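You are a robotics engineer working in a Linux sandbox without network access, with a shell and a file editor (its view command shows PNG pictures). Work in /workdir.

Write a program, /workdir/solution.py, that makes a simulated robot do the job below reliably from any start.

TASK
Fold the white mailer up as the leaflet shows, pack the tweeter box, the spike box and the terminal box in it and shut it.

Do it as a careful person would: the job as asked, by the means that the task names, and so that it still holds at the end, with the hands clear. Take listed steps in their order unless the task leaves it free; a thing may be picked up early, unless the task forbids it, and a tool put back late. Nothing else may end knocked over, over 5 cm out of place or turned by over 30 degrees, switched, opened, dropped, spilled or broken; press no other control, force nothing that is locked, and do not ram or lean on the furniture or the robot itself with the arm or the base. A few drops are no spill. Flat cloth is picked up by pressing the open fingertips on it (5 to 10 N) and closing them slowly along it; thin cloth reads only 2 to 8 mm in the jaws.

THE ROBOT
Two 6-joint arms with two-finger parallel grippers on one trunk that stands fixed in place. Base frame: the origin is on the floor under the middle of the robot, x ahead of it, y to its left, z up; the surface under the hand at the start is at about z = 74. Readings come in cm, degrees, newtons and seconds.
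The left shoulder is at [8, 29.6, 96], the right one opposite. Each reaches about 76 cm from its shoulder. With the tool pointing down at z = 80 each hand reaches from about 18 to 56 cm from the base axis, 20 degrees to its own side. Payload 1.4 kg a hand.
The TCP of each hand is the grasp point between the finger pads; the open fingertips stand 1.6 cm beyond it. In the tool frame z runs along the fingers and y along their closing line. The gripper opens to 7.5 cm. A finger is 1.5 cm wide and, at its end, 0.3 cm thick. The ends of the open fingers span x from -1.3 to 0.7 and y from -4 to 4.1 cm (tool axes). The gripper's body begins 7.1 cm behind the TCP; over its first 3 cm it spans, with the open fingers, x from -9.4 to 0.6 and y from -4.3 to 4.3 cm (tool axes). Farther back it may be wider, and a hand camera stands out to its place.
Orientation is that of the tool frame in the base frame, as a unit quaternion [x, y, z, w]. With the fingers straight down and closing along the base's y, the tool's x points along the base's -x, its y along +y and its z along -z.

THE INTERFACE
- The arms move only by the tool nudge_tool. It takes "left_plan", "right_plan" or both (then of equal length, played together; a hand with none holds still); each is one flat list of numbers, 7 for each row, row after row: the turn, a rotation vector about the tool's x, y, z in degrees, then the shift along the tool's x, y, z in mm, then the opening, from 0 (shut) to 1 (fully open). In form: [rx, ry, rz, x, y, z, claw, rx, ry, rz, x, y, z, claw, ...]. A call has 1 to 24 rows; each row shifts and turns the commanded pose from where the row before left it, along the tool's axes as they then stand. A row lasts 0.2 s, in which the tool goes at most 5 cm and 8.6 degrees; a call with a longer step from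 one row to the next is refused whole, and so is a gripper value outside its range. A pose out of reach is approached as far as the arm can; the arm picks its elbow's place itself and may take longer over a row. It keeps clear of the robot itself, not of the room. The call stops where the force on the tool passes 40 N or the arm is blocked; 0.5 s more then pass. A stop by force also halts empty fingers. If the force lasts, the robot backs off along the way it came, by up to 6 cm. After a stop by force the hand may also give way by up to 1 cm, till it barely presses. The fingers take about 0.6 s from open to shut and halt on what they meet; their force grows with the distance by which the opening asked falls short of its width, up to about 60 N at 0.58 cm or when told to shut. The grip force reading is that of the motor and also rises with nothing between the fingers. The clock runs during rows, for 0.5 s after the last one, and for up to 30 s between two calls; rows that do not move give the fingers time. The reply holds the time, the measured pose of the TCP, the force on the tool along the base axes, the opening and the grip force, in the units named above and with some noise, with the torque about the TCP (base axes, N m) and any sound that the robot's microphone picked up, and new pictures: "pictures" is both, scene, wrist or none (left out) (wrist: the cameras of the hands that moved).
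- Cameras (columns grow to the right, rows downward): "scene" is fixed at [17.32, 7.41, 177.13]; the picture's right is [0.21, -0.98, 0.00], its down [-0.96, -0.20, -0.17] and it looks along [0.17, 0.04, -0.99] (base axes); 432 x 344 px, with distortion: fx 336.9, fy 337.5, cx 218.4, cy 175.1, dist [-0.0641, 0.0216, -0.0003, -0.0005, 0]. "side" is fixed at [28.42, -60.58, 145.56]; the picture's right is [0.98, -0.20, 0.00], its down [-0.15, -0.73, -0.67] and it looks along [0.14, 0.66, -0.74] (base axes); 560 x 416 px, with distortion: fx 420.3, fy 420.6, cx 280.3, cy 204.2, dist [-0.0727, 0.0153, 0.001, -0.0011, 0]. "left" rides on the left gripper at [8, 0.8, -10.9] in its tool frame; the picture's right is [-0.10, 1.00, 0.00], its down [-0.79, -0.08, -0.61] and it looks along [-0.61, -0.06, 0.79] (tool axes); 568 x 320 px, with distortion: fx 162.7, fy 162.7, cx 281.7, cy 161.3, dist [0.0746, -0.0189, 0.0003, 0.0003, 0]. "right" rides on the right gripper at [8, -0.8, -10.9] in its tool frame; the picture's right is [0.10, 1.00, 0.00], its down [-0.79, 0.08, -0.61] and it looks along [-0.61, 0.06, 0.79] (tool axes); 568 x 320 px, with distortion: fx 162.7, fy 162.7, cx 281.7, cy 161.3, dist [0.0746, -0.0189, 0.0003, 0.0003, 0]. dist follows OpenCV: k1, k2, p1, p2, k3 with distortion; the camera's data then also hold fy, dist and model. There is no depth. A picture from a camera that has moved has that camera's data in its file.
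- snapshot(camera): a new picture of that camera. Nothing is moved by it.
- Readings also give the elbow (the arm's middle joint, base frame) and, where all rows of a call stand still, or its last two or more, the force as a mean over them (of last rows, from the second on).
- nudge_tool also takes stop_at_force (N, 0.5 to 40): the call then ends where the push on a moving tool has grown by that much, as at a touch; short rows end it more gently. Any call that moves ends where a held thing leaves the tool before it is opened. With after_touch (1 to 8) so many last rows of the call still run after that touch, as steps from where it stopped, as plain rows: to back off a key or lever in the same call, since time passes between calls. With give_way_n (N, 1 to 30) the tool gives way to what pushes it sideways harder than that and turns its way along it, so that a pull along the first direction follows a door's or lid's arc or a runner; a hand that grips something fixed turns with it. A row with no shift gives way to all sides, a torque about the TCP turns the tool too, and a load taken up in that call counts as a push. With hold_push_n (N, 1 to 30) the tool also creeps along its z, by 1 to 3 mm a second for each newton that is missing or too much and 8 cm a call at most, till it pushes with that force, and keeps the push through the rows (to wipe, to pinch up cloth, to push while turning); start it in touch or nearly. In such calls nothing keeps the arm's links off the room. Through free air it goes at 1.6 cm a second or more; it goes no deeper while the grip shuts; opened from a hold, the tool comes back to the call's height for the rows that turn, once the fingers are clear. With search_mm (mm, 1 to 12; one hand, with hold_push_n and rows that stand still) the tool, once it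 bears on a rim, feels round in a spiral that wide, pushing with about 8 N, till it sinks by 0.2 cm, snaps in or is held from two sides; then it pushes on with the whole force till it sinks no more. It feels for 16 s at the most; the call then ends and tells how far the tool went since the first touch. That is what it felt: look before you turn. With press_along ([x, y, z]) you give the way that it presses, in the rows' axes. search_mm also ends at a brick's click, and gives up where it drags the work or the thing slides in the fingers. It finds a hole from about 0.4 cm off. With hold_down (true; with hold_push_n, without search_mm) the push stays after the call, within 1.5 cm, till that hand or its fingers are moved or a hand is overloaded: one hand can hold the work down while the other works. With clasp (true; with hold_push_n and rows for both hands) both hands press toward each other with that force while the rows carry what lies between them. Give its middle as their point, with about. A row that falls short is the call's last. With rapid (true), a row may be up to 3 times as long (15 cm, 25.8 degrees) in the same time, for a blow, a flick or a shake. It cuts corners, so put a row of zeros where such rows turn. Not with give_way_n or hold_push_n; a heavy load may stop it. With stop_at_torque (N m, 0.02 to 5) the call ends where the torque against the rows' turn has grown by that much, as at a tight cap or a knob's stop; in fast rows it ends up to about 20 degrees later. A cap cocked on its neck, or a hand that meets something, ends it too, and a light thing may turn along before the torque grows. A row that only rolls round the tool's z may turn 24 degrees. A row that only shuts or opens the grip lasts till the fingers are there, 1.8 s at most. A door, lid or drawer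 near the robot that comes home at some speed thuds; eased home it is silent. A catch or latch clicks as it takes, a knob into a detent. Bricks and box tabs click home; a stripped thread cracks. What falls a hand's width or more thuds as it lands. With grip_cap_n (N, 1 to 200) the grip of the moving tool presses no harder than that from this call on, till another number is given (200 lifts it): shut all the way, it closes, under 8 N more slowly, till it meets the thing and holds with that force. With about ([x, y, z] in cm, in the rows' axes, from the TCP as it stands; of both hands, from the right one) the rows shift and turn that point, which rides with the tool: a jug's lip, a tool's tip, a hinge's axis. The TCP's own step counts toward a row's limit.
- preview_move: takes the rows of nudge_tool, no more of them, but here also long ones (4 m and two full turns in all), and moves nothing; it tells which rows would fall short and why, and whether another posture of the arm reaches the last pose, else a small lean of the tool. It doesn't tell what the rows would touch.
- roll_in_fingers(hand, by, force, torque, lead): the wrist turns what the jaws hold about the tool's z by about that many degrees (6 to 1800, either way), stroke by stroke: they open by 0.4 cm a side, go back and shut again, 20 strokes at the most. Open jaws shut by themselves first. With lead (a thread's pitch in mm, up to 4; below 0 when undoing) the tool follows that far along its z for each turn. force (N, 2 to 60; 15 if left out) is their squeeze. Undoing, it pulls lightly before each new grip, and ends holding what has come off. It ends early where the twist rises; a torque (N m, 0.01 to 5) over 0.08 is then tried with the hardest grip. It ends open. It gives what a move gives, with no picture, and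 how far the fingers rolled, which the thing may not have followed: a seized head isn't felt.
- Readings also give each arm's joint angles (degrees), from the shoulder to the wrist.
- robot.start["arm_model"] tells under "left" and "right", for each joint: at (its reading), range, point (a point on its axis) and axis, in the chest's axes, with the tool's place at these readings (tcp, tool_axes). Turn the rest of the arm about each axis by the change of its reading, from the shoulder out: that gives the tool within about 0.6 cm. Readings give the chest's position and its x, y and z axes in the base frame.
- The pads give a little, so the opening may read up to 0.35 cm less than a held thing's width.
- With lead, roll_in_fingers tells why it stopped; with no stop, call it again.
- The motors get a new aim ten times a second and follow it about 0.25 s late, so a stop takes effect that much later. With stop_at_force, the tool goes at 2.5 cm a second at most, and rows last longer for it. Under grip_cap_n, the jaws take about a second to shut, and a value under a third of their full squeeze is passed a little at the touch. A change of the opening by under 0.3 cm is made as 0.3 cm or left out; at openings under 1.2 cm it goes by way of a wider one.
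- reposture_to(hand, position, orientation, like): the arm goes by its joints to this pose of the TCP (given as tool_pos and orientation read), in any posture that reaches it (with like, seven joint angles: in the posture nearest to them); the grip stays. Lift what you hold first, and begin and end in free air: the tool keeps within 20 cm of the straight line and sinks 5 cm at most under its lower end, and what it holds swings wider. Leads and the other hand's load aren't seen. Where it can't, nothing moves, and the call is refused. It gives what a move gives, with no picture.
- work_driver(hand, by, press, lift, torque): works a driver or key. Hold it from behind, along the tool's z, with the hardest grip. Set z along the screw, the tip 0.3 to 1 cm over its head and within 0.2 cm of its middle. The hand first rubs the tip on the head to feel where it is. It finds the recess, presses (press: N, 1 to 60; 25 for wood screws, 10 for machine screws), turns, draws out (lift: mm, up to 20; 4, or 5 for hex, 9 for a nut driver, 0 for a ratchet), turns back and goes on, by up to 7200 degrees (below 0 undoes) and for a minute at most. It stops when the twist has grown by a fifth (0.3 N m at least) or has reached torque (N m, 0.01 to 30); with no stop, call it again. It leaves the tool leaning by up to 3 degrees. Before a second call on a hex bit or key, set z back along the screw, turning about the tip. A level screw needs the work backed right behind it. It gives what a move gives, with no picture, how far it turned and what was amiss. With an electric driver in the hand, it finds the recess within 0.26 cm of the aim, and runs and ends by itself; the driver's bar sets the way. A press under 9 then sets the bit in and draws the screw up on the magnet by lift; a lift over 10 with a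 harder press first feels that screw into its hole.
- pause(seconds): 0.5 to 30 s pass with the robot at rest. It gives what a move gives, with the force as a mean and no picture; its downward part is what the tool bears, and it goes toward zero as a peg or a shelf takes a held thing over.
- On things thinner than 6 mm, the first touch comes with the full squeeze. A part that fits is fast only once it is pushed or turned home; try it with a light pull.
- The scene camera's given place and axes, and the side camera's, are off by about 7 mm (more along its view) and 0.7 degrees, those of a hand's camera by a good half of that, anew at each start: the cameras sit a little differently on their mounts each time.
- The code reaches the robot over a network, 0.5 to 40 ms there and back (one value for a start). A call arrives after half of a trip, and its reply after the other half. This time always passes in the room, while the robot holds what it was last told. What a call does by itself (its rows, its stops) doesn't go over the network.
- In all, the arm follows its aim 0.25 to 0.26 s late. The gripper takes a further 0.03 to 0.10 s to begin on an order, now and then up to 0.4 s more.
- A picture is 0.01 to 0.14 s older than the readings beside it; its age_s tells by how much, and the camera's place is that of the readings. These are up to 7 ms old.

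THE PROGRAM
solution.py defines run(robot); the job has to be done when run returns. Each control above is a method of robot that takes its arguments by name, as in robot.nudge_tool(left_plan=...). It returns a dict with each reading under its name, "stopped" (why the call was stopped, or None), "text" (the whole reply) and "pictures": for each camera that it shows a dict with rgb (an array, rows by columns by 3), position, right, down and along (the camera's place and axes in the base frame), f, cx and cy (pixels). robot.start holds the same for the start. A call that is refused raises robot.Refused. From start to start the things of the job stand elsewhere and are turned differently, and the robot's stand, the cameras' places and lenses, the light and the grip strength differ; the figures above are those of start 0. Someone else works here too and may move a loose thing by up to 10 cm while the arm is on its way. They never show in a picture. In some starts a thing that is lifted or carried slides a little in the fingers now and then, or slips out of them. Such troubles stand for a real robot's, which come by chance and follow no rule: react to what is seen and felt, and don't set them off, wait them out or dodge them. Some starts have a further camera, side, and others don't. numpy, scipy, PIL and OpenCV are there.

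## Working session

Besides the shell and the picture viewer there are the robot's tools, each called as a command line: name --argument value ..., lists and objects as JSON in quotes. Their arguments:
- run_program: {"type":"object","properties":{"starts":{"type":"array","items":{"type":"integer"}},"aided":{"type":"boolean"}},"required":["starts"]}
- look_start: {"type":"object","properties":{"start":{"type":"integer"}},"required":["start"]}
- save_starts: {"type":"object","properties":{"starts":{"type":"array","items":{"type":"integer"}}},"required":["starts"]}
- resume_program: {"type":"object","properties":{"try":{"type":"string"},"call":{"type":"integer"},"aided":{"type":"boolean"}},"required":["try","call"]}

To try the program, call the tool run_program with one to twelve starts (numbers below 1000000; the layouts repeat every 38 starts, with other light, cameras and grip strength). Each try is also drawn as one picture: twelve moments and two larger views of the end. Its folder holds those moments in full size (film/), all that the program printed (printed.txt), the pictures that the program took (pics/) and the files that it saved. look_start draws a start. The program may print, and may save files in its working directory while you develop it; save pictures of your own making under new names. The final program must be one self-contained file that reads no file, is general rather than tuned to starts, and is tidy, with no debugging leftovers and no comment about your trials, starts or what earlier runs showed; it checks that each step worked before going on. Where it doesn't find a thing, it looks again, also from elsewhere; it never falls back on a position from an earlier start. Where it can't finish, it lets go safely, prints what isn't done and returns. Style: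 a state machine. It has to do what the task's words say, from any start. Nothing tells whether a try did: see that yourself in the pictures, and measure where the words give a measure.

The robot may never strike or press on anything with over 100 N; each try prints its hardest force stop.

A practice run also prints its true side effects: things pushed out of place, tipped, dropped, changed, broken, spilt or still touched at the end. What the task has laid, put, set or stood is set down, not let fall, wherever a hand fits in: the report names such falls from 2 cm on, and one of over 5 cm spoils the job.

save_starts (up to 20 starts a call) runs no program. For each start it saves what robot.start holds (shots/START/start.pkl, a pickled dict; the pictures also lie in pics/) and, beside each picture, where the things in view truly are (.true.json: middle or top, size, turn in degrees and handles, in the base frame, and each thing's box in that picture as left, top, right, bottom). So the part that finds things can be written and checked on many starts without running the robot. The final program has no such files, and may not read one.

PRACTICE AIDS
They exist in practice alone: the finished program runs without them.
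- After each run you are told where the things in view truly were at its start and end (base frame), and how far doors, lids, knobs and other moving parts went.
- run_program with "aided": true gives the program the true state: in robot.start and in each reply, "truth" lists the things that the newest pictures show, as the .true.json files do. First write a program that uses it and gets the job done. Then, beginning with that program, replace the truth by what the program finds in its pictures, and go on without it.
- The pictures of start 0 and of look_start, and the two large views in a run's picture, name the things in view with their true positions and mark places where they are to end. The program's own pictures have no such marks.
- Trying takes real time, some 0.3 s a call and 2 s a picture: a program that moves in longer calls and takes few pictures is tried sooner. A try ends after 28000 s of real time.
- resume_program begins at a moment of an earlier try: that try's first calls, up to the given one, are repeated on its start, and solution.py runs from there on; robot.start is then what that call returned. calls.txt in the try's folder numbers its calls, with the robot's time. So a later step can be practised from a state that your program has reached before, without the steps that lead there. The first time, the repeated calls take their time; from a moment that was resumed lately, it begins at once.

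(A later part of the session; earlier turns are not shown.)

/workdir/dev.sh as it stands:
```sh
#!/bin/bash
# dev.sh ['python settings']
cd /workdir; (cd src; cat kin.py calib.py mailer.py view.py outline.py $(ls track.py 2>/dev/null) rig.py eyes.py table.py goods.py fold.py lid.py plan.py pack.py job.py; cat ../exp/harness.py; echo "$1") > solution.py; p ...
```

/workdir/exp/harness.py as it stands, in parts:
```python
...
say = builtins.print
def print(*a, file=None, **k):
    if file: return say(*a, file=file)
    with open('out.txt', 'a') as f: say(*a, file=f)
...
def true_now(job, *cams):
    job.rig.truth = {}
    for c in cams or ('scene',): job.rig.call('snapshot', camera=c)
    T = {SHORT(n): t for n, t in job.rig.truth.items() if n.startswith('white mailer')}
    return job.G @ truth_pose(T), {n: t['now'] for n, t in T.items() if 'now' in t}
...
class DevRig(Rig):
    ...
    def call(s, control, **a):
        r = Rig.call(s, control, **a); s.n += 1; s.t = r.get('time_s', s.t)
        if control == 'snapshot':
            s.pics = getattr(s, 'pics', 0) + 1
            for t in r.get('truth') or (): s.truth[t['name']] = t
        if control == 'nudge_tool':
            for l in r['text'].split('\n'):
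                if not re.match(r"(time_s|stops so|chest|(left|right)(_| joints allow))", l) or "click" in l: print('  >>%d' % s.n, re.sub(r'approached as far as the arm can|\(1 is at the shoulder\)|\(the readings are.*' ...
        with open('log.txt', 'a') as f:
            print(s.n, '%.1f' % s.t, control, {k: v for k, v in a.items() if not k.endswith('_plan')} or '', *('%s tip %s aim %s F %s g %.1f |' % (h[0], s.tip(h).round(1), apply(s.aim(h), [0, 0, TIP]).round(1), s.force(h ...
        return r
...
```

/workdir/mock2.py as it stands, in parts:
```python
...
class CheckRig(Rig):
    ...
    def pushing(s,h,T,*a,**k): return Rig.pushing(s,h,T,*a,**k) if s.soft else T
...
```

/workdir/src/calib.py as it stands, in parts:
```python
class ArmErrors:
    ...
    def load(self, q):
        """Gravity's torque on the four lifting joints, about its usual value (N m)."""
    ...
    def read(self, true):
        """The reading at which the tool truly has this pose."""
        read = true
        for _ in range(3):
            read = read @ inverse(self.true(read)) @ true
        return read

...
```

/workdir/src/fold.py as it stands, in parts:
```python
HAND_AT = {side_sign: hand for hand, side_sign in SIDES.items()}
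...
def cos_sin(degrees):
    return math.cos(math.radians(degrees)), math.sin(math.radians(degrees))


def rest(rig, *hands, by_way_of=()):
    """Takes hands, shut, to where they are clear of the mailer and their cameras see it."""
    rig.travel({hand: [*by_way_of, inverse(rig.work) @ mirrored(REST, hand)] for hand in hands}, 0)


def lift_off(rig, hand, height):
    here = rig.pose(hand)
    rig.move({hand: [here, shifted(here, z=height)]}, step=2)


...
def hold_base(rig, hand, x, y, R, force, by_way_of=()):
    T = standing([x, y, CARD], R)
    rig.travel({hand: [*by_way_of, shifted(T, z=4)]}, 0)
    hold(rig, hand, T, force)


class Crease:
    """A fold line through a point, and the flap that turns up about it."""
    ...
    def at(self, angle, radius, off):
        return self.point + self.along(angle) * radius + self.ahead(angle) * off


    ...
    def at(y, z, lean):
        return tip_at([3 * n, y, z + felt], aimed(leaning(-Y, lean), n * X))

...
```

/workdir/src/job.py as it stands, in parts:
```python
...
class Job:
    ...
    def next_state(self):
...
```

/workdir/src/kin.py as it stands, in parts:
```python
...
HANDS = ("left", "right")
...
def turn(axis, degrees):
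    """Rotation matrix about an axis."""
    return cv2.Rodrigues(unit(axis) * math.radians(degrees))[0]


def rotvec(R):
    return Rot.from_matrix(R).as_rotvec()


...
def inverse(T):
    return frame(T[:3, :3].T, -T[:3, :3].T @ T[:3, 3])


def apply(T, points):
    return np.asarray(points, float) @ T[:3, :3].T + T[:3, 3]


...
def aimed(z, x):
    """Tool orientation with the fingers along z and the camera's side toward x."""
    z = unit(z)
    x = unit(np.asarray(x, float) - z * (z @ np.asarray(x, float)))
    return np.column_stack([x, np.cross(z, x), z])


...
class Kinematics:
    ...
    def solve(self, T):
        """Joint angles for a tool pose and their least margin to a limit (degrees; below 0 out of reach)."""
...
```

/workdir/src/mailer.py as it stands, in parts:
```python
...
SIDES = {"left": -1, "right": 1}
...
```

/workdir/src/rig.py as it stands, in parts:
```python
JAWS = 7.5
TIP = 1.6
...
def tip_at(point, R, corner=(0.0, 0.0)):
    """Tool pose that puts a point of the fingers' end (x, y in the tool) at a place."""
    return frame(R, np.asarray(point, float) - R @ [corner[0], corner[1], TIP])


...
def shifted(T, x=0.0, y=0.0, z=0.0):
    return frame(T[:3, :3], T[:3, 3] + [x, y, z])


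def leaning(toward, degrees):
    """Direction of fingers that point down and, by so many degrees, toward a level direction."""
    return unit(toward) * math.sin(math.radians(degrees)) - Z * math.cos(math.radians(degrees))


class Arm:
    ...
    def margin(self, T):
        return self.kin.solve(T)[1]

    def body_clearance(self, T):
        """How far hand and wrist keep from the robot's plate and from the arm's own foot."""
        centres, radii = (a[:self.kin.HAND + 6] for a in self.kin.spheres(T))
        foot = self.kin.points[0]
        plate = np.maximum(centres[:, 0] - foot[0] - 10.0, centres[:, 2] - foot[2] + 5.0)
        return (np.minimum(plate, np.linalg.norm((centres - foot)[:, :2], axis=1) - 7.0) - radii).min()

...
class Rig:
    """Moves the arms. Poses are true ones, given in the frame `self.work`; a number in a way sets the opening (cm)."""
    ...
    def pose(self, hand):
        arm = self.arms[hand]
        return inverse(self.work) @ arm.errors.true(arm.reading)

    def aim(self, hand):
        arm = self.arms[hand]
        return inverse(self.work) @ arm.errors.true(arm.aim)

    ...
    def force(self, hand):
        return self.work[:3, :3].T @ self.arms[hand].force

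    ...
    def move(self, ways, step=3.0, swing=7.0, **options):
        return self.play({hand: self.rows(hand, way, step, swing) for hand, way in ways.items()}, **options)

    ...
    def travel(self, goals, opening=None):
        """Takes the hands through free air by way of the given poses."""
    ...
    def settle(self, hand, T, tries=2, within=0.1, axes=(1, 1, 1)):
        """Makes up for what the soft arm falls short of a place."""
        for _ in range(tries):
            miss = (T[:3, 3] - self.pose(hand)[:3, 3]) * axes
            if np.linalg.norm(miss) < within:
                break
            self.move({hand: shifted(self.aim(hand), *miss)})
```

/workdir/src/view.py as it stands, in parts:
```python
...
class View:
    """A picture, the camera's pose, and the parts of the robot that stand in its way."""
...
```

```bash
cd /workdir; cat >> off.py <<'E'
class Unp(pickle.Unpickler):
    def persistent_load(s,i): return None if i=='robot' else globals().get(i) or globals()[i.replace('Dev','')]
def ck(run,n): return Unp(open(glob.glob(f'/workdir/runs/{run}/ck_{n}.pkl')[0],'rb')).load()
def look(run,n=None):
    d=pickle.load(open(run if n is None else f'/workdir/runs/{run}/look_{n:03d}.pkl','rb'))
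    d['views']=[unpack_png(v) for v in d['views']]; return d
def unpack_png(d):
    v=View.__new__(View); v.__dict__.update(d); v.rgb=cv2.imdecode(v.rgb,1).astype(np.float32)+4; return v
E
cat > tmp/t9.py <<'E'
exec(open('/workdir/off.py').read())
for run,n in (('079_start0',126),('079_start21',58),('079_start33',166)):
    j=ck(run,n); st=j.next_state(); name,(h,G,put)=st[1:]; A=j.rig.arms[h]; T=j.boxes[name]@G
    print(run,name,h,'z',T[:3,2],'x',T[:3,0],T[:3,3],'q',A.kin.solve(A.errors.read(T)),'body %.1f read %.1f'%(A.body_clearance(T),A.body_clearance(A.errors.read(T))))
    print('   cam',apply(A.errors.read(T),[8.3,0,-11.3]),'wrist',apply(A.errors.read(T),A.kin.wrist_in_tool),'offs',A.errors.x[:6])
print(A.kin.range.T, A.kin.lengths, A.kin.points)
E
python3 tmp/t9.py; awk '$1>=201 && $1<=230' runs/079_start33/log.txt | grep nudge | cut -c1-200 | sed 's/nudge_tool//'
```

```text
079_start0 spike box right z [-0.11  0.39 -0.91] x [ 0.24 -0.88 -0.41] [ 22.02 -27.63  76.06] q (array([  -3.46,    7.6 ,  156.13,   24.07,   66.78, -106.98]), np.float64(11.01942491953126)) body 0.6 read 1.2
   cam [ 24.87 -40.21  82.91] wrist [ 23.06 -31.02  93.01] offs [ 0.22  0.71  0.    0.96  0.4  -3.39]
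079_start21 spike box left z [-0.21 -0.01 -0.98] x [ 0.98  0.04 -0.21] [ 25.11 -18.56  76.17] q (array([  69.57,   72.89,   36.11,   76.39,   76.71, -108.99]), np.float64(9.010210766893366)) body 1.2 read 0.6
   cam [ 35.03 -17.87  85.78] wrist [ 24.05 -18.37  94.08] offs [-0.46  0.32  0.93 -2.64  0.52  0.11]
202 239.1   r tip [1.9 3.1 5.2] aim [2.4 3.3 4.5] F [-1.  1.  1.] g 0.0 |
203 240.2   r tip [1.7 3.  2.1] aim [2.4 3.3 1.3] F [-2. -0.  0.] g 0.0 |
204 241.0   r tip [2.5 3.2 1.2] aim [3.  3.6 0.4] F [-0.  0.  0.] g 0.0 |
205 245.5   r tip [ 3.7  3.9 -0.3] aim [ 8.6  9.9 -7. ] F [-1.  5. 24.] g 0.0 |
206 247.2   l tip [  2.9 -12.4   4.7] aim [  3.  -10.7   4.9] F [-1. -0. -0.] g 7.5 |
207 248.3   l tip [  3.2 -12.3   1.7] aim [  3.  -10.7   1.9] F [-1.  0. -1.] g 7.5 |
208 249.1   l tip [  3.2 -11.    1.5] aim [ 2.9 -9.1  2.1] F [ 1. -0.  1.] g 7.5 |
209 253.8   l tip [ 3.  -9.   0.9] aim [ 2.4 -0.7  2.6] F [  1. -14.   5.] g 7.5 |
210 257.2   l tip [ 2.3 -2.7  5.1] aim [ 3.6 -1.   6.6] F [ 0. -0. -1.] g 7.5 |
211 258.7   l tip [ 1.5 -5.6  5. ] aim [ 2.3 -4.3  6.6] F [-2.  1. -1.] g 7.5 |
212 261.0   r tip [3.6 3.8 3.5] aim [3.7 3.9 3.8] F [-1. -1. -1.] g 0.0 |
213 263.6   l tip [ 10.8 -24.6  21.3] aim [  9.3 -26.7  19.4] F [-2.  0.  1.] g 0.0 | r tip [ 3.3 30.3 19.5] aim [ 3.2 31.  19.4] F [ 0. -1. -0.] g 0.0 |
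219 267.9   r tip [1.8 3.  5.3] aim [2.4 3.3 4.5] F [1. 0. 2.] g 0.0 |
220 269.0   r tip [1.9 3.  2.1] aim [2.4 3.3 1.3] F [-1.  1. -0.] g 0.0 |
221 269.7   r tip [2.4 3.2 1.2] aim [2.9 3.5 0.5] F [-1. -0.  1.] g 0.0 |
222 274.3   r tip [ 3.5  3.8 -0.3] aim [ 8.5  9.8 -7. ] F [-1.  4. 25.] g 0.0 |
223 276.2   l tip [  2.4 -13.2   4.4] aim [  3.  -10.7   4.9] F [-0. -0. -0.] g 7.5 |
224 277.3   l tip [  2.9 -13.1   1.4] aim [  3.  -10.7   1.9] F [-0.  0.  0.] g 7.5 |
225 278.1   l tip [  3.  -10.8   1.5] aim [ 3.2 -8.3  2.4] F [-0. -1. -1.] g 7.5 |
226 282.8   l tip [ 2.6 -9.1  0.8] aim [ 3.  -0.   2.6] F [  3. -14.   7.] g 7.5 |
227 286.4   l tip [ 1.6 -3.6  5. ] aim [ 3.3 -1.   6.6] F [ 1. -1. -1.] g 7.5 |
228 287.9   l tip [ 0.7 -7.6  4.5] aim [ 1.6 -5.1  6.5] F [-2.  0. -1.] g 7.5 |
229 290.3   r tip [3.5 3.8 3.5] aim [3.6 3.8 3.7] F [-2. -1.  0.] g 0.0 |
230 293.0   l tip [ 10.3 -24.7  21.6] aim [  9.3 -26.7  19.4] F [-1. -1. -1.] g 0.0 | r tip [ 3.2 30.5 19.3] aim [ 3.2 31.  19.4] F [-2.  0. -1.] g 0.0 |Traceback (most recent call last):
  File "/workdir/tmp/t9.py", line 3, in <module>
    j=ck(run,n); st=j.next_state(); name,(h,G,put)=st[1:]; A=j.rig.arms[h]; T=j.boxes[name]@G
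                                    ^^^^^^^^^^^^^^
ValueError: not enough values to unpack (expected 2, got 0)
```

```bash
cd /workdir; cat > exp/x2.py <<'E'
RESUME=('079_start33',201)
def pry_test(job,hand,crease,camera_side,press,tilt,steps,opening=JAWS):
    rig=job.rig
    turned=lambda a: aimed(leaning(-crease.out,tilt),camera_side)
    corner=(0,np.sign(turned(0)[:,1]@crease.out)*opening/2)
    at_edge=lambda a,b=0.: tip_at(crease.at(a,crease.length+b,-.1),turned(a),corner)
    before=at_edge(0,1.2)
    rig.travel({hand:[shifted(before,z=4)]},opening); rig.move({hand:shifted(before,z=1)},step=1.5); rig.settle(hand,shifted(before,z=1),1,.2)
    lag=np.minimum(rig.lag(hand),[9,9,0])
    pressed=rig.pushing(hand,at_edge(0,-.5),-crease.out*press-2*Z,corner)
    rig.move({hand:[shifted(before,*lag-.5*Z),shifted(pressed,*lag)]},step=.5)
    o='press %s tilt %s:'%(press,tilt)
    for k in range(steps):
        M,f=true_now(job,hand); p=apply(inverse(M)@rig.work@rig.pose(hand),[*corner,TIP]); F=rig.force(hand)
        o+='\n   y %.2f z %.2f F %.1f %.1f front %.1f'%(p[1],p[2],F[1],F[2],f.get('front',-99))
        if F[1]>-4: break
        rig.move({hand:shifted(rig.aim(hand),z=.6)},step=.3)
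    print(o); here=rig.pose(hand); rig.move({hand:[here,shifted(here,y=-2,z=2)]})
def MAIN(job):
    g=job.rig; n=job.plan.n; holder,hand=HAND_AT[n],HAND_AT[-n]
    hold_base(g,holder,3*n,3.5,aimed(leaning(-Y-.2*n*X,28),n*X),-27*Z-5*Y)
    for press,tilt in ((13,13),(13,3),(13,25)):
        g.work=true_now(job,hand,'scene')[0]
        pry_test(job,hand,Crease(3*n,-5.9,-Y,7.25),n*X,press,tilt,9)
E
./dev.sh "$(cat exp/x2.py)"
```

```text
(no output)
```

resume_program --try "079_start33" --call 201 --aided true

```text
start 33: the program ran to its end; ended at 291 s after 62 calls; force stops 0; side effects: mailer is still touched; picture: runs/081_start33/film.png
truly, at the start (base frame, cm): white mailer middle [40.4, 7.0, 74.1], turned -111.0 degrees; tweeter box middle [27.8, 41.0, 74.9], turned -69.0 degrees; white mailer inside top [40.7, 6.9, 74.3], turned -111.0 degrees; spike box middle [35.9, -23.0, 74.8], turned -70.0 degrees; terminal box middle [44.6, -21.6, 74.8], turned -100.0 degrees; white mailer right wall top middle [33.9, -9.8, 74.1], turned to 0.0 degrees (shut 90.0, open 0.0); white mailer right inner wall middle [32.5, -13.5, 74.1], turned to 0.0 degrees (shut 90.0, open 0.0); white mailer right outer wall middle [35.4, -6.1, 74.1], turned to -0.0 degrees (shut 90.0, open 0.0); white mailer right front ear middle [27.1, -1.4, 74.1], turned to -0.0 degrees (shut 90.0, open 0.0); white mailer right back ear middle [44.6, -8.2, 74.1], turned to 0.0 degrees (shut 90.0, open 0.0); white mailer front wall middle [31.5, 10.4, 74.1], turned to -0.0 degrees (shut 90.0, open 0.0); white mailer left front ear middle [36.1, 22.2, 74.1], turned to -0.0 degrees (shut 90.0, open 0.0); white mailer back wall middle [49.3, 3.6, 74.1], turned to -0.0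 degrees (shut 90.0, open 0.0); white mailer right lid wing middle [53.8, -10.9, 74.1], turned to 0.0 degrees (shut 90.0, open 0.0); white mailer left outer wall middle [45.4, 20.1, 74.1], turned to -0.0 degrees (shut 90.0, open 0.0); white mailer left wall top middle [46.8, 23.8, 74.1], turned to 0.0 degrees (shut 90.0, open 0.0)
truly, at the end (base frame, cm): white mailer middle [42.5, 1.8, 74.1], turned 175.0 degrees; tweeter box middle [27.8, 41.0, 74.9], turned -69.0 degrees; white mailer inside top [42.5, 1.4, 74.3], turned 175.0 degrees; spike box middle [60.1, -32.7, 74.8], turned -3.0 degrees; terminal box middle [31.7, -30.8, 74.8], turned -29.0 degrees; white mailer back wall middle [41.6, -7.7, 74.1], turned to 0.0 degrees (shut 90.0, open 0.0); white mailer front wall middle [43.4, 11.3, 74.2], turned to 0.6 degrees (shut 90.0, open 0.0); white mailer right back ear middle [29.0, -6.4, 74.2], turned to 0.1 degrees (shut 90.0, open 0.0); white mailer right outer wall middle [28.6, 3.1, 74.2], turned to 0.0 degrees (shut 90.0, open 0.0); white mailer right front ear middle [30.8, 12.3, 74.2], turned to 0.0 degrees (shut 90.0, open 0.0); white mailer lid middle [40.7, -17.1, 74.2], turned to -0.0 degrees (shut 90.0, open 0.0); white mailer right wall top middle [24.6, 3.5, 74.2], turned to 0.0 degrees (shut 90.0, open 0.0); white mailer right lid wing middle [28.9, -15.9, 74.2], turned to 0.0 degrees (shut 90.0, open 0.0); white mailer left back ear middle [54.2, -8.8, 74.2], turned to 0.1 degrees (shut 90.0, open 0.0); white mailer left front ear middle [56.0, 10.0, 74.2], turned to 0.0 degrees (shut 90.0, open 0.0); white mailer left outer wall middle [56.5, 0.5, 74.2], turned to 0.0 degrees (shut 90.0, open 0.0)
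truly, parts that move: white mailer right wall top turns from 90 (shut) to 0 (open) degrees: 0 at the start, 0 to 0 on the way, 0 at the end; white mailer right inner wall turns from 90 (shut) to 0 (open) degrees: 0 at the start, 0 to 0 on the way, 0 at the end; white mailer right outer wall turns from 90 (shut) to 0 (open) degrees: -0 at the start, -0 to -0 on the way, 0 at the end; white mailer right front ear turns from 90 (shut) to 0 (open) degrees: -0 at the start, -0 to 0.1 on the way, 0 at the end; white mailer right back ear turns from 90 (shut) to 0 (open) degrees: 0 at the start, 0 to 0.1 on the way, 0.1 at the end; white mailer front wall turns from 90 (shut) to 0 (open) degrees: -0 at the start, -0.1 to 10 on the way, 0.6 at the end; white mailer left front ear turns from 90 (shut) to 0 (open) degrees: -0 at the start, -0 to 0.4 on the way, 0 at the end; white mailer back wall turns from 90 (shut) to 0 (open) degrees: -0 at the start, -0 to -0 on the way, 0 at the end
DONE
```

```bash
cd /workdir; cat > o.sh <<'E'
#!/bin/bash
# o.sh [RUN]: out.txt of the newest (or given) run, all starts
r=${1:-$(ls /workdir/runs | tail -1 | cut -c1-3)}
for d in /workdir/runs/$r*; do echo "== $(basename $d)"; cat $d/out.txt; done
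E
chmod +x o.sh; ./o.sh
```

```text
== 081_start33
press 13 tilt 13:
   y -12.64 z 0.10 F -14.7 6.4 front 0.1
   y -12.64 z 0.14 F -13.9 2.7 front 0.1
   y -12.64 z 0.14 F -13.4 1.8 front 0.0
   y -12.68 z 0.16 F -12.5 -0.3 front 0.1
   y -12.68 z 0.36 F -13.3 -1.5 front 1.5
   y -12.69 z 0.65 F -12.2 -1.5 front 3.6
   y -6.02 z 2.85 F 0.8 -0.5 front 0.4
press 13 tilt 3:
   y -12.67 z 0.02 F -14.3 4.0 front 0.1
   y -12.66 z 0.10 F -13.5 1.8 front 0.4
   y -12.65 z 0.14 F -13.7 0.0 front 0.7
   y -12.65 z 0.55 F -12.4 -0.4 front 3.9
   y -12.60 z 0.76 F -11.8 -1.0 front 5.4
   y -12.61 z 0.97 F -12.7 -1.6 front 7.0
   y -12.55 z 1.31 F -12.1 -1.3 front 10.0
   y -6.50 z 2.72 F 0.6 -0.7 front 0.0
press 13 tilt 25:
   y -12.70 z 0.21 F -13.7 5.8 front -0.0
   y -12.70 z 0.23 F -14.1 1.6 front -0.0
   y -12.70 z 0.26 F -13.5 0.0 front -0.0
   y -12.70 z 0.50 F -12.0 0.0 front 1.7
   y -6.98 z 2.34 F 0.0 -0.5 front 0.6
DONE
t=291 real 73
```

```bash
cd /workdir; cat > exp/x2.py <<'E'
RESUME=('079_start33',201)
def pry_test(job,hand,crease,camera_side,press,tilt,steps,opening=JAWS,yaw=0,side=0):
    rig=job.rig
    R=turn(crease.out,side)@turn(Z,yaw)@aimed(leaning(-crease.out,tilt),camera_side)
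    corner=(0,np.sign(R[:,1]@crease.out)*opening/2)
    at_edge=lambda a,b=0.: tip_at(crease.at(a,crease.length+b,-.1),R,corner)
    before=at_edge(0,1.2)
    rig.travel({hand:[shifted(before,z=4)]},opening); rig.move({hand:shifted(before,z=1)},step=1.5); rig.settle(hand,shifted(before,z=1),1,.2)
    lag=np.minimum(rig.lag(hand),[9,9,0])
    pressed=rig.pushing(hand,at_edge(0,-.5),-crease.out*press-2*Z,corner)
    rig.move({hand:[shifted(before,*lag-.5*Z),shifted(pressed,*lag)]},step=.5)
    o='press %s tilt %s yaw %s side %s:'%(press,tilt,yaw,side); A=rig.aim(hand)
    for k in range(steps):
        M,f=true_now(job,hand); p=apply(inverse(M)@rig.work@rig.pose(hand),[*corner,TIP]); F=rig.force(hand); a=f.get('front',-99)
        if a>.8 or k==0 or F[1]>-4: o+=' | %.2f F %.0f %.1f a %.1f'%(p[2]-7.25*cos_sin(a)[1],F[1],F[2],a)
        if F[1]>-4: break
        if a>13: rig.move({hand:A},step=.5); break
        rig.move({hand:shifted(rig.aim(hand),z=.6)},step=.3)
    say(o); here=rig.pose(hand); rig.move({hand:[here,shifted(here,y=-2,z=2)]})
def MAIN(job):
    g=job.rig; n=job.plan.n; holder,hand=HAND_AT[n],HAND_AT[-n]
    for press,tilt,yaw,side in ((13,-3,0,0),(13,-10,0,0),(13,0,0,0),(18,3,0,0),(13,3,0,0),(13,7,0,0)):
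        g.work=true_now(job,hand,'scene')[0]
        hold_base(g,holder,3*n,3.5,aimed(leaning(-Y-.2*n*X,28),n*X),-27*Z-5*Y)
        pry_test(job,hand,Crease(3*n,-5.9,-Y,7.25),n*X,press,tilt,14,yaw=yaw,side=side); lift_off(g,holder,4)
E
./dev.sh "$(cat exp/x2.py)"
```

```text
(no output)
```

resume_program --try "079_start33" --call 201 --aided true

```text
start 33: the program ran to its end; ended at 365 s after 104 calls; force stops 2, the hardest at 40 N; side effects: none; picture: runs/082_start33/film.png
truly, at the start (base frame, cm): white mailer middle [40.4, 7.0, 74.1], turned -111.0 degrees; tweeter box middle [27.8, 41.0, 74.9], turned -69.0 degrees; white mailer inside top [40.7, 6.9, 74.3], turned -111.0 degrees; spike box middle [35.9, -23.0, 74.8], turned -70.0 degrees; terminal box middle [44.6, -21.6, 74.8], turned -100.0 degrees; white mailer right wall top middle [33.9, -9.8, 74.1], turned to 0.0 degrees (shut 90.0, open 0.0); white mailer right inner wall middle [32.5, -13.5, 74.1], turned to 0.0 degrees (shut 90.0, open 0.0); white mailer right outer wall middle [35.4, -6.1, 74.1], turned to -0.0 degrees (shut 90.0, open 0.0); white mailer right front ear middle [27.1, -1.4, 74.1], turned to -0.0 degrees (shut 90.0, open 0.0); white mailer right back ear middle [44.6, -8.2, 74.1], turned to 0.0 degrees (shut 90.0, open 0.0); white mailer front wall middle [31.5, 10.4, 74.1], turned to -0.0 degrees (shut 90.0, open 0.0); white mailer left front ear middle [36.1, 22.2, 74.1], turned to -0.0 degrees (shut 90.0, open 0.0); white mailer back wall middle [49.3, 3.6, 74.1], turned to -0.0 degrees (shut 90.0, open 0.0); white mailer right lid wing middle [53.8, -10.9, 74.1], turned to 0.0 degrees (shut 90.0, open 0.0); white mailer left outer wall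 middle [45.4, 20.1, 74.1], turned to -0.0 degrees (shut 90.0, open 0.0); white mailer left wall top middle [46.8, 23.8, 74.1], turned to 0.0 degrees (shut 90.0, open 0.0)
truly, at the end (base frame, cm): white mailer middle [42.4, 0.9, 74.2], turned 174.0 degrees; tweeter box middle [27.8, 41.0, 74.9], turned -69.0 degrees; white mailer inside top [42.4, 0.6, 74.3], turned 174.0 degrees; spike box middle [60.1, -32.7, 74.8], turned -3.0 degrees; terminal box middle [31.4, -31.6, 74.8], turned -28.0 degrees; white mailer front wall middle [43.4, 10.4, 74.2], turned to -0.0 degrees (shut 90.0, open 0.0); white mailer back wall middle [41.4, -8.6, 74.2], turned to 0.0 degrees (shut 90.0, open 0.0); white mailer right front ear middle [30.8, 11.6, 74.2], turned to 0.2 degrees (shut 90.0, open 0.0); white mailer right back ear middle [28.9, -7.1, 74.2], turned to 0.4 degrees (shut 90.0, open 0.0); white mailer right outer wall middle [28.5, 2.4, 74.2], turned to 0.1 degrees (shut 90.0, open 0.0); white mailer lid middle [40.4, -17.9, 74.2], turned to -0.0 degrees (shut 90.0, open 0.0); white mailer left front ear middle [56.0, 9.0, 74.2], turned to 0.4 degrees (shut 90.0, open 0.0); white mailer right wall top middle [24.5, 2.8, 74.2], turned to 0.0 degrees (shut 90.0, open 0.0); white mailer right lid wing middle [28.6, -16.6, 74.2], turned to 0.1 degrees (shut 90.0, open 0.0); white mailer left back ear middle [54.0, -9.7, 74.2], turned to 0.4 degrees (shut 90.0, open 0.0); white mailer left outer wall middle [56.3, -0.5, 74.2], turned to 0.1 degrees (shut 90.0, open 0.0)
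truly, parts that move: white mailer right wall top turns from 90 (shut) to 0 (open) degrees: 0 at the start, 0 to 0 on the way, 0 at the end; white mailer right inner wall turns from 90 (shut) to 0 (open) degrees: 0 at the start, 0 to 0 on the way, 0 at the end; white mailer right outer wall turns from 90 (shut) to 0 (open) degrees: -0 at the start, -0 to 0.2 on the way, 0.1 at the end; white mailer right front ear turns from 90 (shut) to 0 (open) degrees: -0 at the start, -0 to 0.2 on the way, 0.2 at the end; white mailer right back ear turns from 90 (shut) to 0 (open) degrees: 0 at the start, 0 to 0.4 on the way, 0.4 at the end; white mailer front wall turns from 90 (shut) to 0 (open) degrees: -0 at the start, -0 to 13.8 on the way, -0 at the end; white mailer left front ear turns from 90 (shut) to 0 (open) degrees: -0 at the start, -0 to 0.4 on the way, 0.4 at the end; white mailer back wall turns from 90 (shut) to 0 (open) degrees: -0 at the start, -0 to 1.4 on the way, 0 at the end
press 13 tilt -3 yaw 0 side 0: | 0.25 F -6 5.6 a -0.0 | 0.28 F -3 4.7 a -0.0
press 13 tilt -10 yaw 0 side 0: | 1.51 F -13 12.5 a 0.0 | 0.32 F -1 1.0 a 0.0
press 13 tilt 0 yaw 0 side 0: | 0.34 F -4 5.1 a -0.0 | 0.35 F -2 1.4 a -0.0
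press 18 tilt 3 yaw 0 side 0: | 0.03 F -18 3.5 a 0.2 | 0.34 F 0 -0.6 a -0.0
press 13 tilt 3 yaw 0 side 0: | 0.12 F -0 0.7 a 0.0
press 13 tilt 7 yaw 0 side 0: | 0.08 F -14 3.6 a -0.0 | 0.11 F -13 -1.5 a 1.9 | 0.14 F -12 -2.3 a 6.7 | 0.15 F -11 -1.4 a 11.1 | 0.55 F -10 -1.6 a 13.8
DONE
```

```bash
cd /workdir; cat > exp/x3.py <<'E'
def run(robot):
    g=Rig(robot); rest(g,*HANDS); rng=np.random.default_rng(1); out=[]
    for h in HANDS:
      A=g.arms[h]; k=0
      while k<260:
        a=turn(Z,rng.uniform(0,360))@X; lean=rng.uniform(-35,40)
        T=tip_at([rng.uniform(14,32),rng.uniform(-50,50),74.5+rng.choice([0,0,4,10])],aimed(leaning(a,lean),-a))
        if A.margin(T)<3 or not -2<A.body_clearance(T)<4.5 or (T[1,3]*SIDES[h]<-15): continue
        k+=1; rows=[]; P=A.reading
        V=shifted(T,x=7)
        for Q in (V,T):
            D=inverse(P)@Q; rows+=[float(v) for v in (*np.degrees(rotvec(D[:3,:3])),*(10*D[:3,3]),1.0)]; P=Q
        try: t=robot.preview_move(**{h+'_plan':rows})['text']
        except robot.Refused as e: t='refused '+str(e)
        out.append((h,T,t))
    pickle.dump(out,open('prev.pkl','wb')); say(out[0][2][:300]); say(out[1][2][:300])
E
./dev.sh "$(cat exp/x3.py)"
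```

```text
(no output)
```

run_program --starts '[0]' --aided true

```text
start 0: the program ran to its end; ended at 6 s after 521 calls; force stops 0; side effects: none; picture: runs/083_start0/film.png
truly, at the start (base frame, cm): white mailer middle [26.9, 12.8, 74.1], turned -57.0 degrees; tweeter box middle [37.5, 42.6, 74.9], turned -129.0 degrees; white mailer inside top [27.3, 13.0, 74.3], turned -57.0 degrees; spike box middle [22.4, -27.4, 74.8], turned 129.0 degrees; terminal box middle [48.7, -8.6, 74.8], turned -101.0 degrees; white mailer right inner wall middle [39.0, -5.5, 74.1], turned to 0.0 degrees (shut 90.0, open 0.0); white mailer right wall top middle [36.9, -2.2, 74.1], turned to 0.0 degrees (shut 90.0, open 0.0); white mailer right front ear middle [26.1, -3.0, 74.1], turned to -0.0 degrees (shut 90.0, open 0.0); white mailer right outer wall middle [34.7, 1.1, 74.1], turned to -0.0 degrees (shut 90.0, open 0.0); white mailer left back ear middle [27.8, 28.5, 74.1], turned to 0.0 degrees (shut 90.0, open 0.0); white mailer back wall middle [34.9, 18.0, 74.1], turned to -0.0 degrees (shut 90.0, open 0.0); white mailer left lid wing middle [36.2, 33.1, 74.1], turned to 0.0 degrees (shut 90.0, open 0.0); white mailer lid middle [42.8, 23.2, 74.1], turned to -0.0 degrees (shut 90.0, open 0.0); white mailer left outer wall middle [19.2, 24.4, 74.1], turned to -0.0 degrees (shut 90.0, open 0.0); white mailer right back ear middle [41.8, 7.4, 74.1], turned to 0.0 degrees (shut 90.0, open 0.0); white mailer left wall top middle [17.0, 27.8, 74.1], turned to 0.0 degrees (shut 90.0, open 0.0)
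truly, at the end (base frame, cm): white mailer middle [26.9, 12.8, 74.1], turned -57.0 degrees; tweeter box middle [37.5, 42.6, 74.9], turned -129.0 degrees; white mailer inside top [27.3, 13.0, 74.3], turned -57.0 degrees; spike box middle [22.4, -27.4, 74.8], turned 129.0 degrees; terminal box middle [48.7, -8.6, 74.8], turned -101.0 degrees; white mailer left lid wing middle [36.2, 33.1, 74.1], turned to 0.0 degrees (shut 90.0, open 0.0); white mailer left back ear middle [27.8, 28.5, 74.1], turned to 0.0 degrees (shut 90.0, open 0.0); white mailer lid middle [42.8, 23.2, 74.1], turned to -0.0 degrees (shut 90.0, open 0.0); white mailer back wall middle [34.9, 18.0, 74.1], turned to -0.0 degrees (shut 90.0, open 0.0); white mailer tuck flap middle [50.3, 28.2, 74.1], turned to -0.0 degrees (shut 90.0, open 0.0); white mailer left outer wall middle [19.2, 24.4, 74.1], turned to -0.0 degrees (shut 90.0, open 0.0); white mailer left wall top middle [17.0, 27.8, 74.1], turned to 0.0 degrees (shut 90.0, open 0.0); white mailer left inner wall middle [14.9, 31.0, 74.1], turned to 0.0 degrees (shut 90.0, open 0.0); red plug middle [38.8, -50.6, 74.7], turned -90.0 degrees; white mailer right lid wing middle [49.3, 13.2, 74.1], turned to 0.0 degrees (shut 90.0, open 0.0); white mailer right back ear middle [41.8, 7.4, 74.1], turned to 0.0 degrees (shut 90.0, open 0.0)
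truly, parts that move: white mailer right inner wall turns from 90 (shut) to 0 (open) degrees: 0 at the start, 0 to 0 on the way, 0 at the end; white mailer right wall top turns from 90 (shut) to 0 (open) degrees: 0 at the start, 0 to 0 on the way, 0 at the end; white mailer right front ear turns from 90 (shut) to 0 (open) degrees: -0 at the start, -0 to -0 on the way, -0 at the end; white mailer right outer wall turns from 90 (shut) to 0 (open) degrees: -0 at the start, -0 to -0 on the way, -0 at the end; white mailer left back ear turns from 90 (shut) to 0 (open) degrees: 0 at the start, 0 to 0 on the way, 0 at the end; white mailer back wall turns from 90 (shut) to 0 (open) degrees: -0 at the start, -0 to -0 on the way, -0 at the end; white mailer left lid wing turns from 90 (shut) to 0 (open) degrees: 0 at the start, 0 to 0 on the way, 0 at the end; white mailer lid turns from 90 (shut) to 0 (open) degrees: -0 at the start, -0 to -0 on the way, -0 at the end
left hand would fall short: row 1, 2 (row 1: the arm would meet the other arm; short by 7.8 cm and 14.0 degrees; no clear posture reaches the last pose from here; it does with the tool turned by [-29.0, 6.0, 0.0] degrees about the base axes)
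every row is in reach
```

```bash
cd /workdir; ls; wc -l src/*.py exp/*.py; cat dev.sh mk.sh o.sh; ls runs | tail -12
```

```text
__pycache__
dev.sh
exp
mk.sh
mock.py
mock2.py
mont.py
mx.sh
o.sh
off.py
pics
pr.sh
runs
shots
solution.py
src
start0
tl.py
tmp
    82 src/calib.py
    71 src/eyes.py
   260 src/fold.py
    65 src/goods.py
   256 src/job.py
   176 src/kin.py
   107 src/lid.py
    60 src/mailer.py
   141 src/outline.py
   185 src/pack.py
    89 src/plan.py
   208 src/rig.py
    54 src/table.py
   107 src/view.py
    57 exp/base.py
    68 exp/base2.py
   122 exp/dev.py
    33 exp/drag.py
    25 exp/e1.py
    13 exp/e10.py
    12 exp/e2.py
    18 exp/e3.py
    21 exp/e4.py
    16 exp/e5.py
    19 exp/e6.py
    21 exp/e7.py
    29 exp/e8.py
    11 exp/e9.py
     6 exp/f1.py
    18 exp/f2.py
    25 exp/f3.py
    21 exp/f4.py
    13 exp/f5.py
    23 exp/f6.py
    21 exp/f7.py
     8 exp/f8.py
    18 exp/f9.py
    20 exp/g1.py
    19 exp/g2.py
    43 exp/g3.py
    30 exp/g4.py
    24 exp/g5.py
    30 exp/g6.py
    28 exp/g7.py
    16 exp/g8.py
    73 exp/h.py
     7 exp/h1.py
    96 exp/harness.py
    93 exp/i.py
    11 exp/i1.py
    37 exp/j.py
     4 exp/j1.py
    11 exp/k.py
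    11 exp/k1.py
    63 exp/l.py
    10 exp/l1.py
    39 exp/lib.py
    64 exp/m.py
    11 exp/m1.py
    16 exp/m2.py
    45 exp/n.py
    36 exp/p1.py
    17 exp/s1.py
    13 exp/x1.py
    25 exp/x2.py
    16 exp/x3.py
  3387 total
#!/bin/bash
# dev.sh ['python settings']
cd /workdir; (cd src; cat kin.py calib.py mailer.py view.py outline.py $(ls track.py 2>/dev/null) rig.py eyes.py table.py goods.py fold.py lid.py plan.py pack.py job.py; cat ../exp/harness.py; echo "$1") > solution.py; python3 -m py_compile solution.py; python3 -m pyflakes solution.py 2>/dev/null | head
#!/bin/bash
cd /workdir; cat "$@" > solution.py; python3 -m py_compile solution.py
#!/bin/bash
# o.sh [RUN]: out.txt of the newest (or given) run, all starts
r=${1:-$(ls /workdir/runs | tail -1 | cut -c1-3)}
for d in /workdir/runs/$r*; do echo "== $(basename $d)"; cat $d/out.txt; done
078_start0
078_start18
078_start23
078_start30
079_start0
079_start21
079_start30
079_start33
080_start21
081_start33
082_start33
083_start0
```

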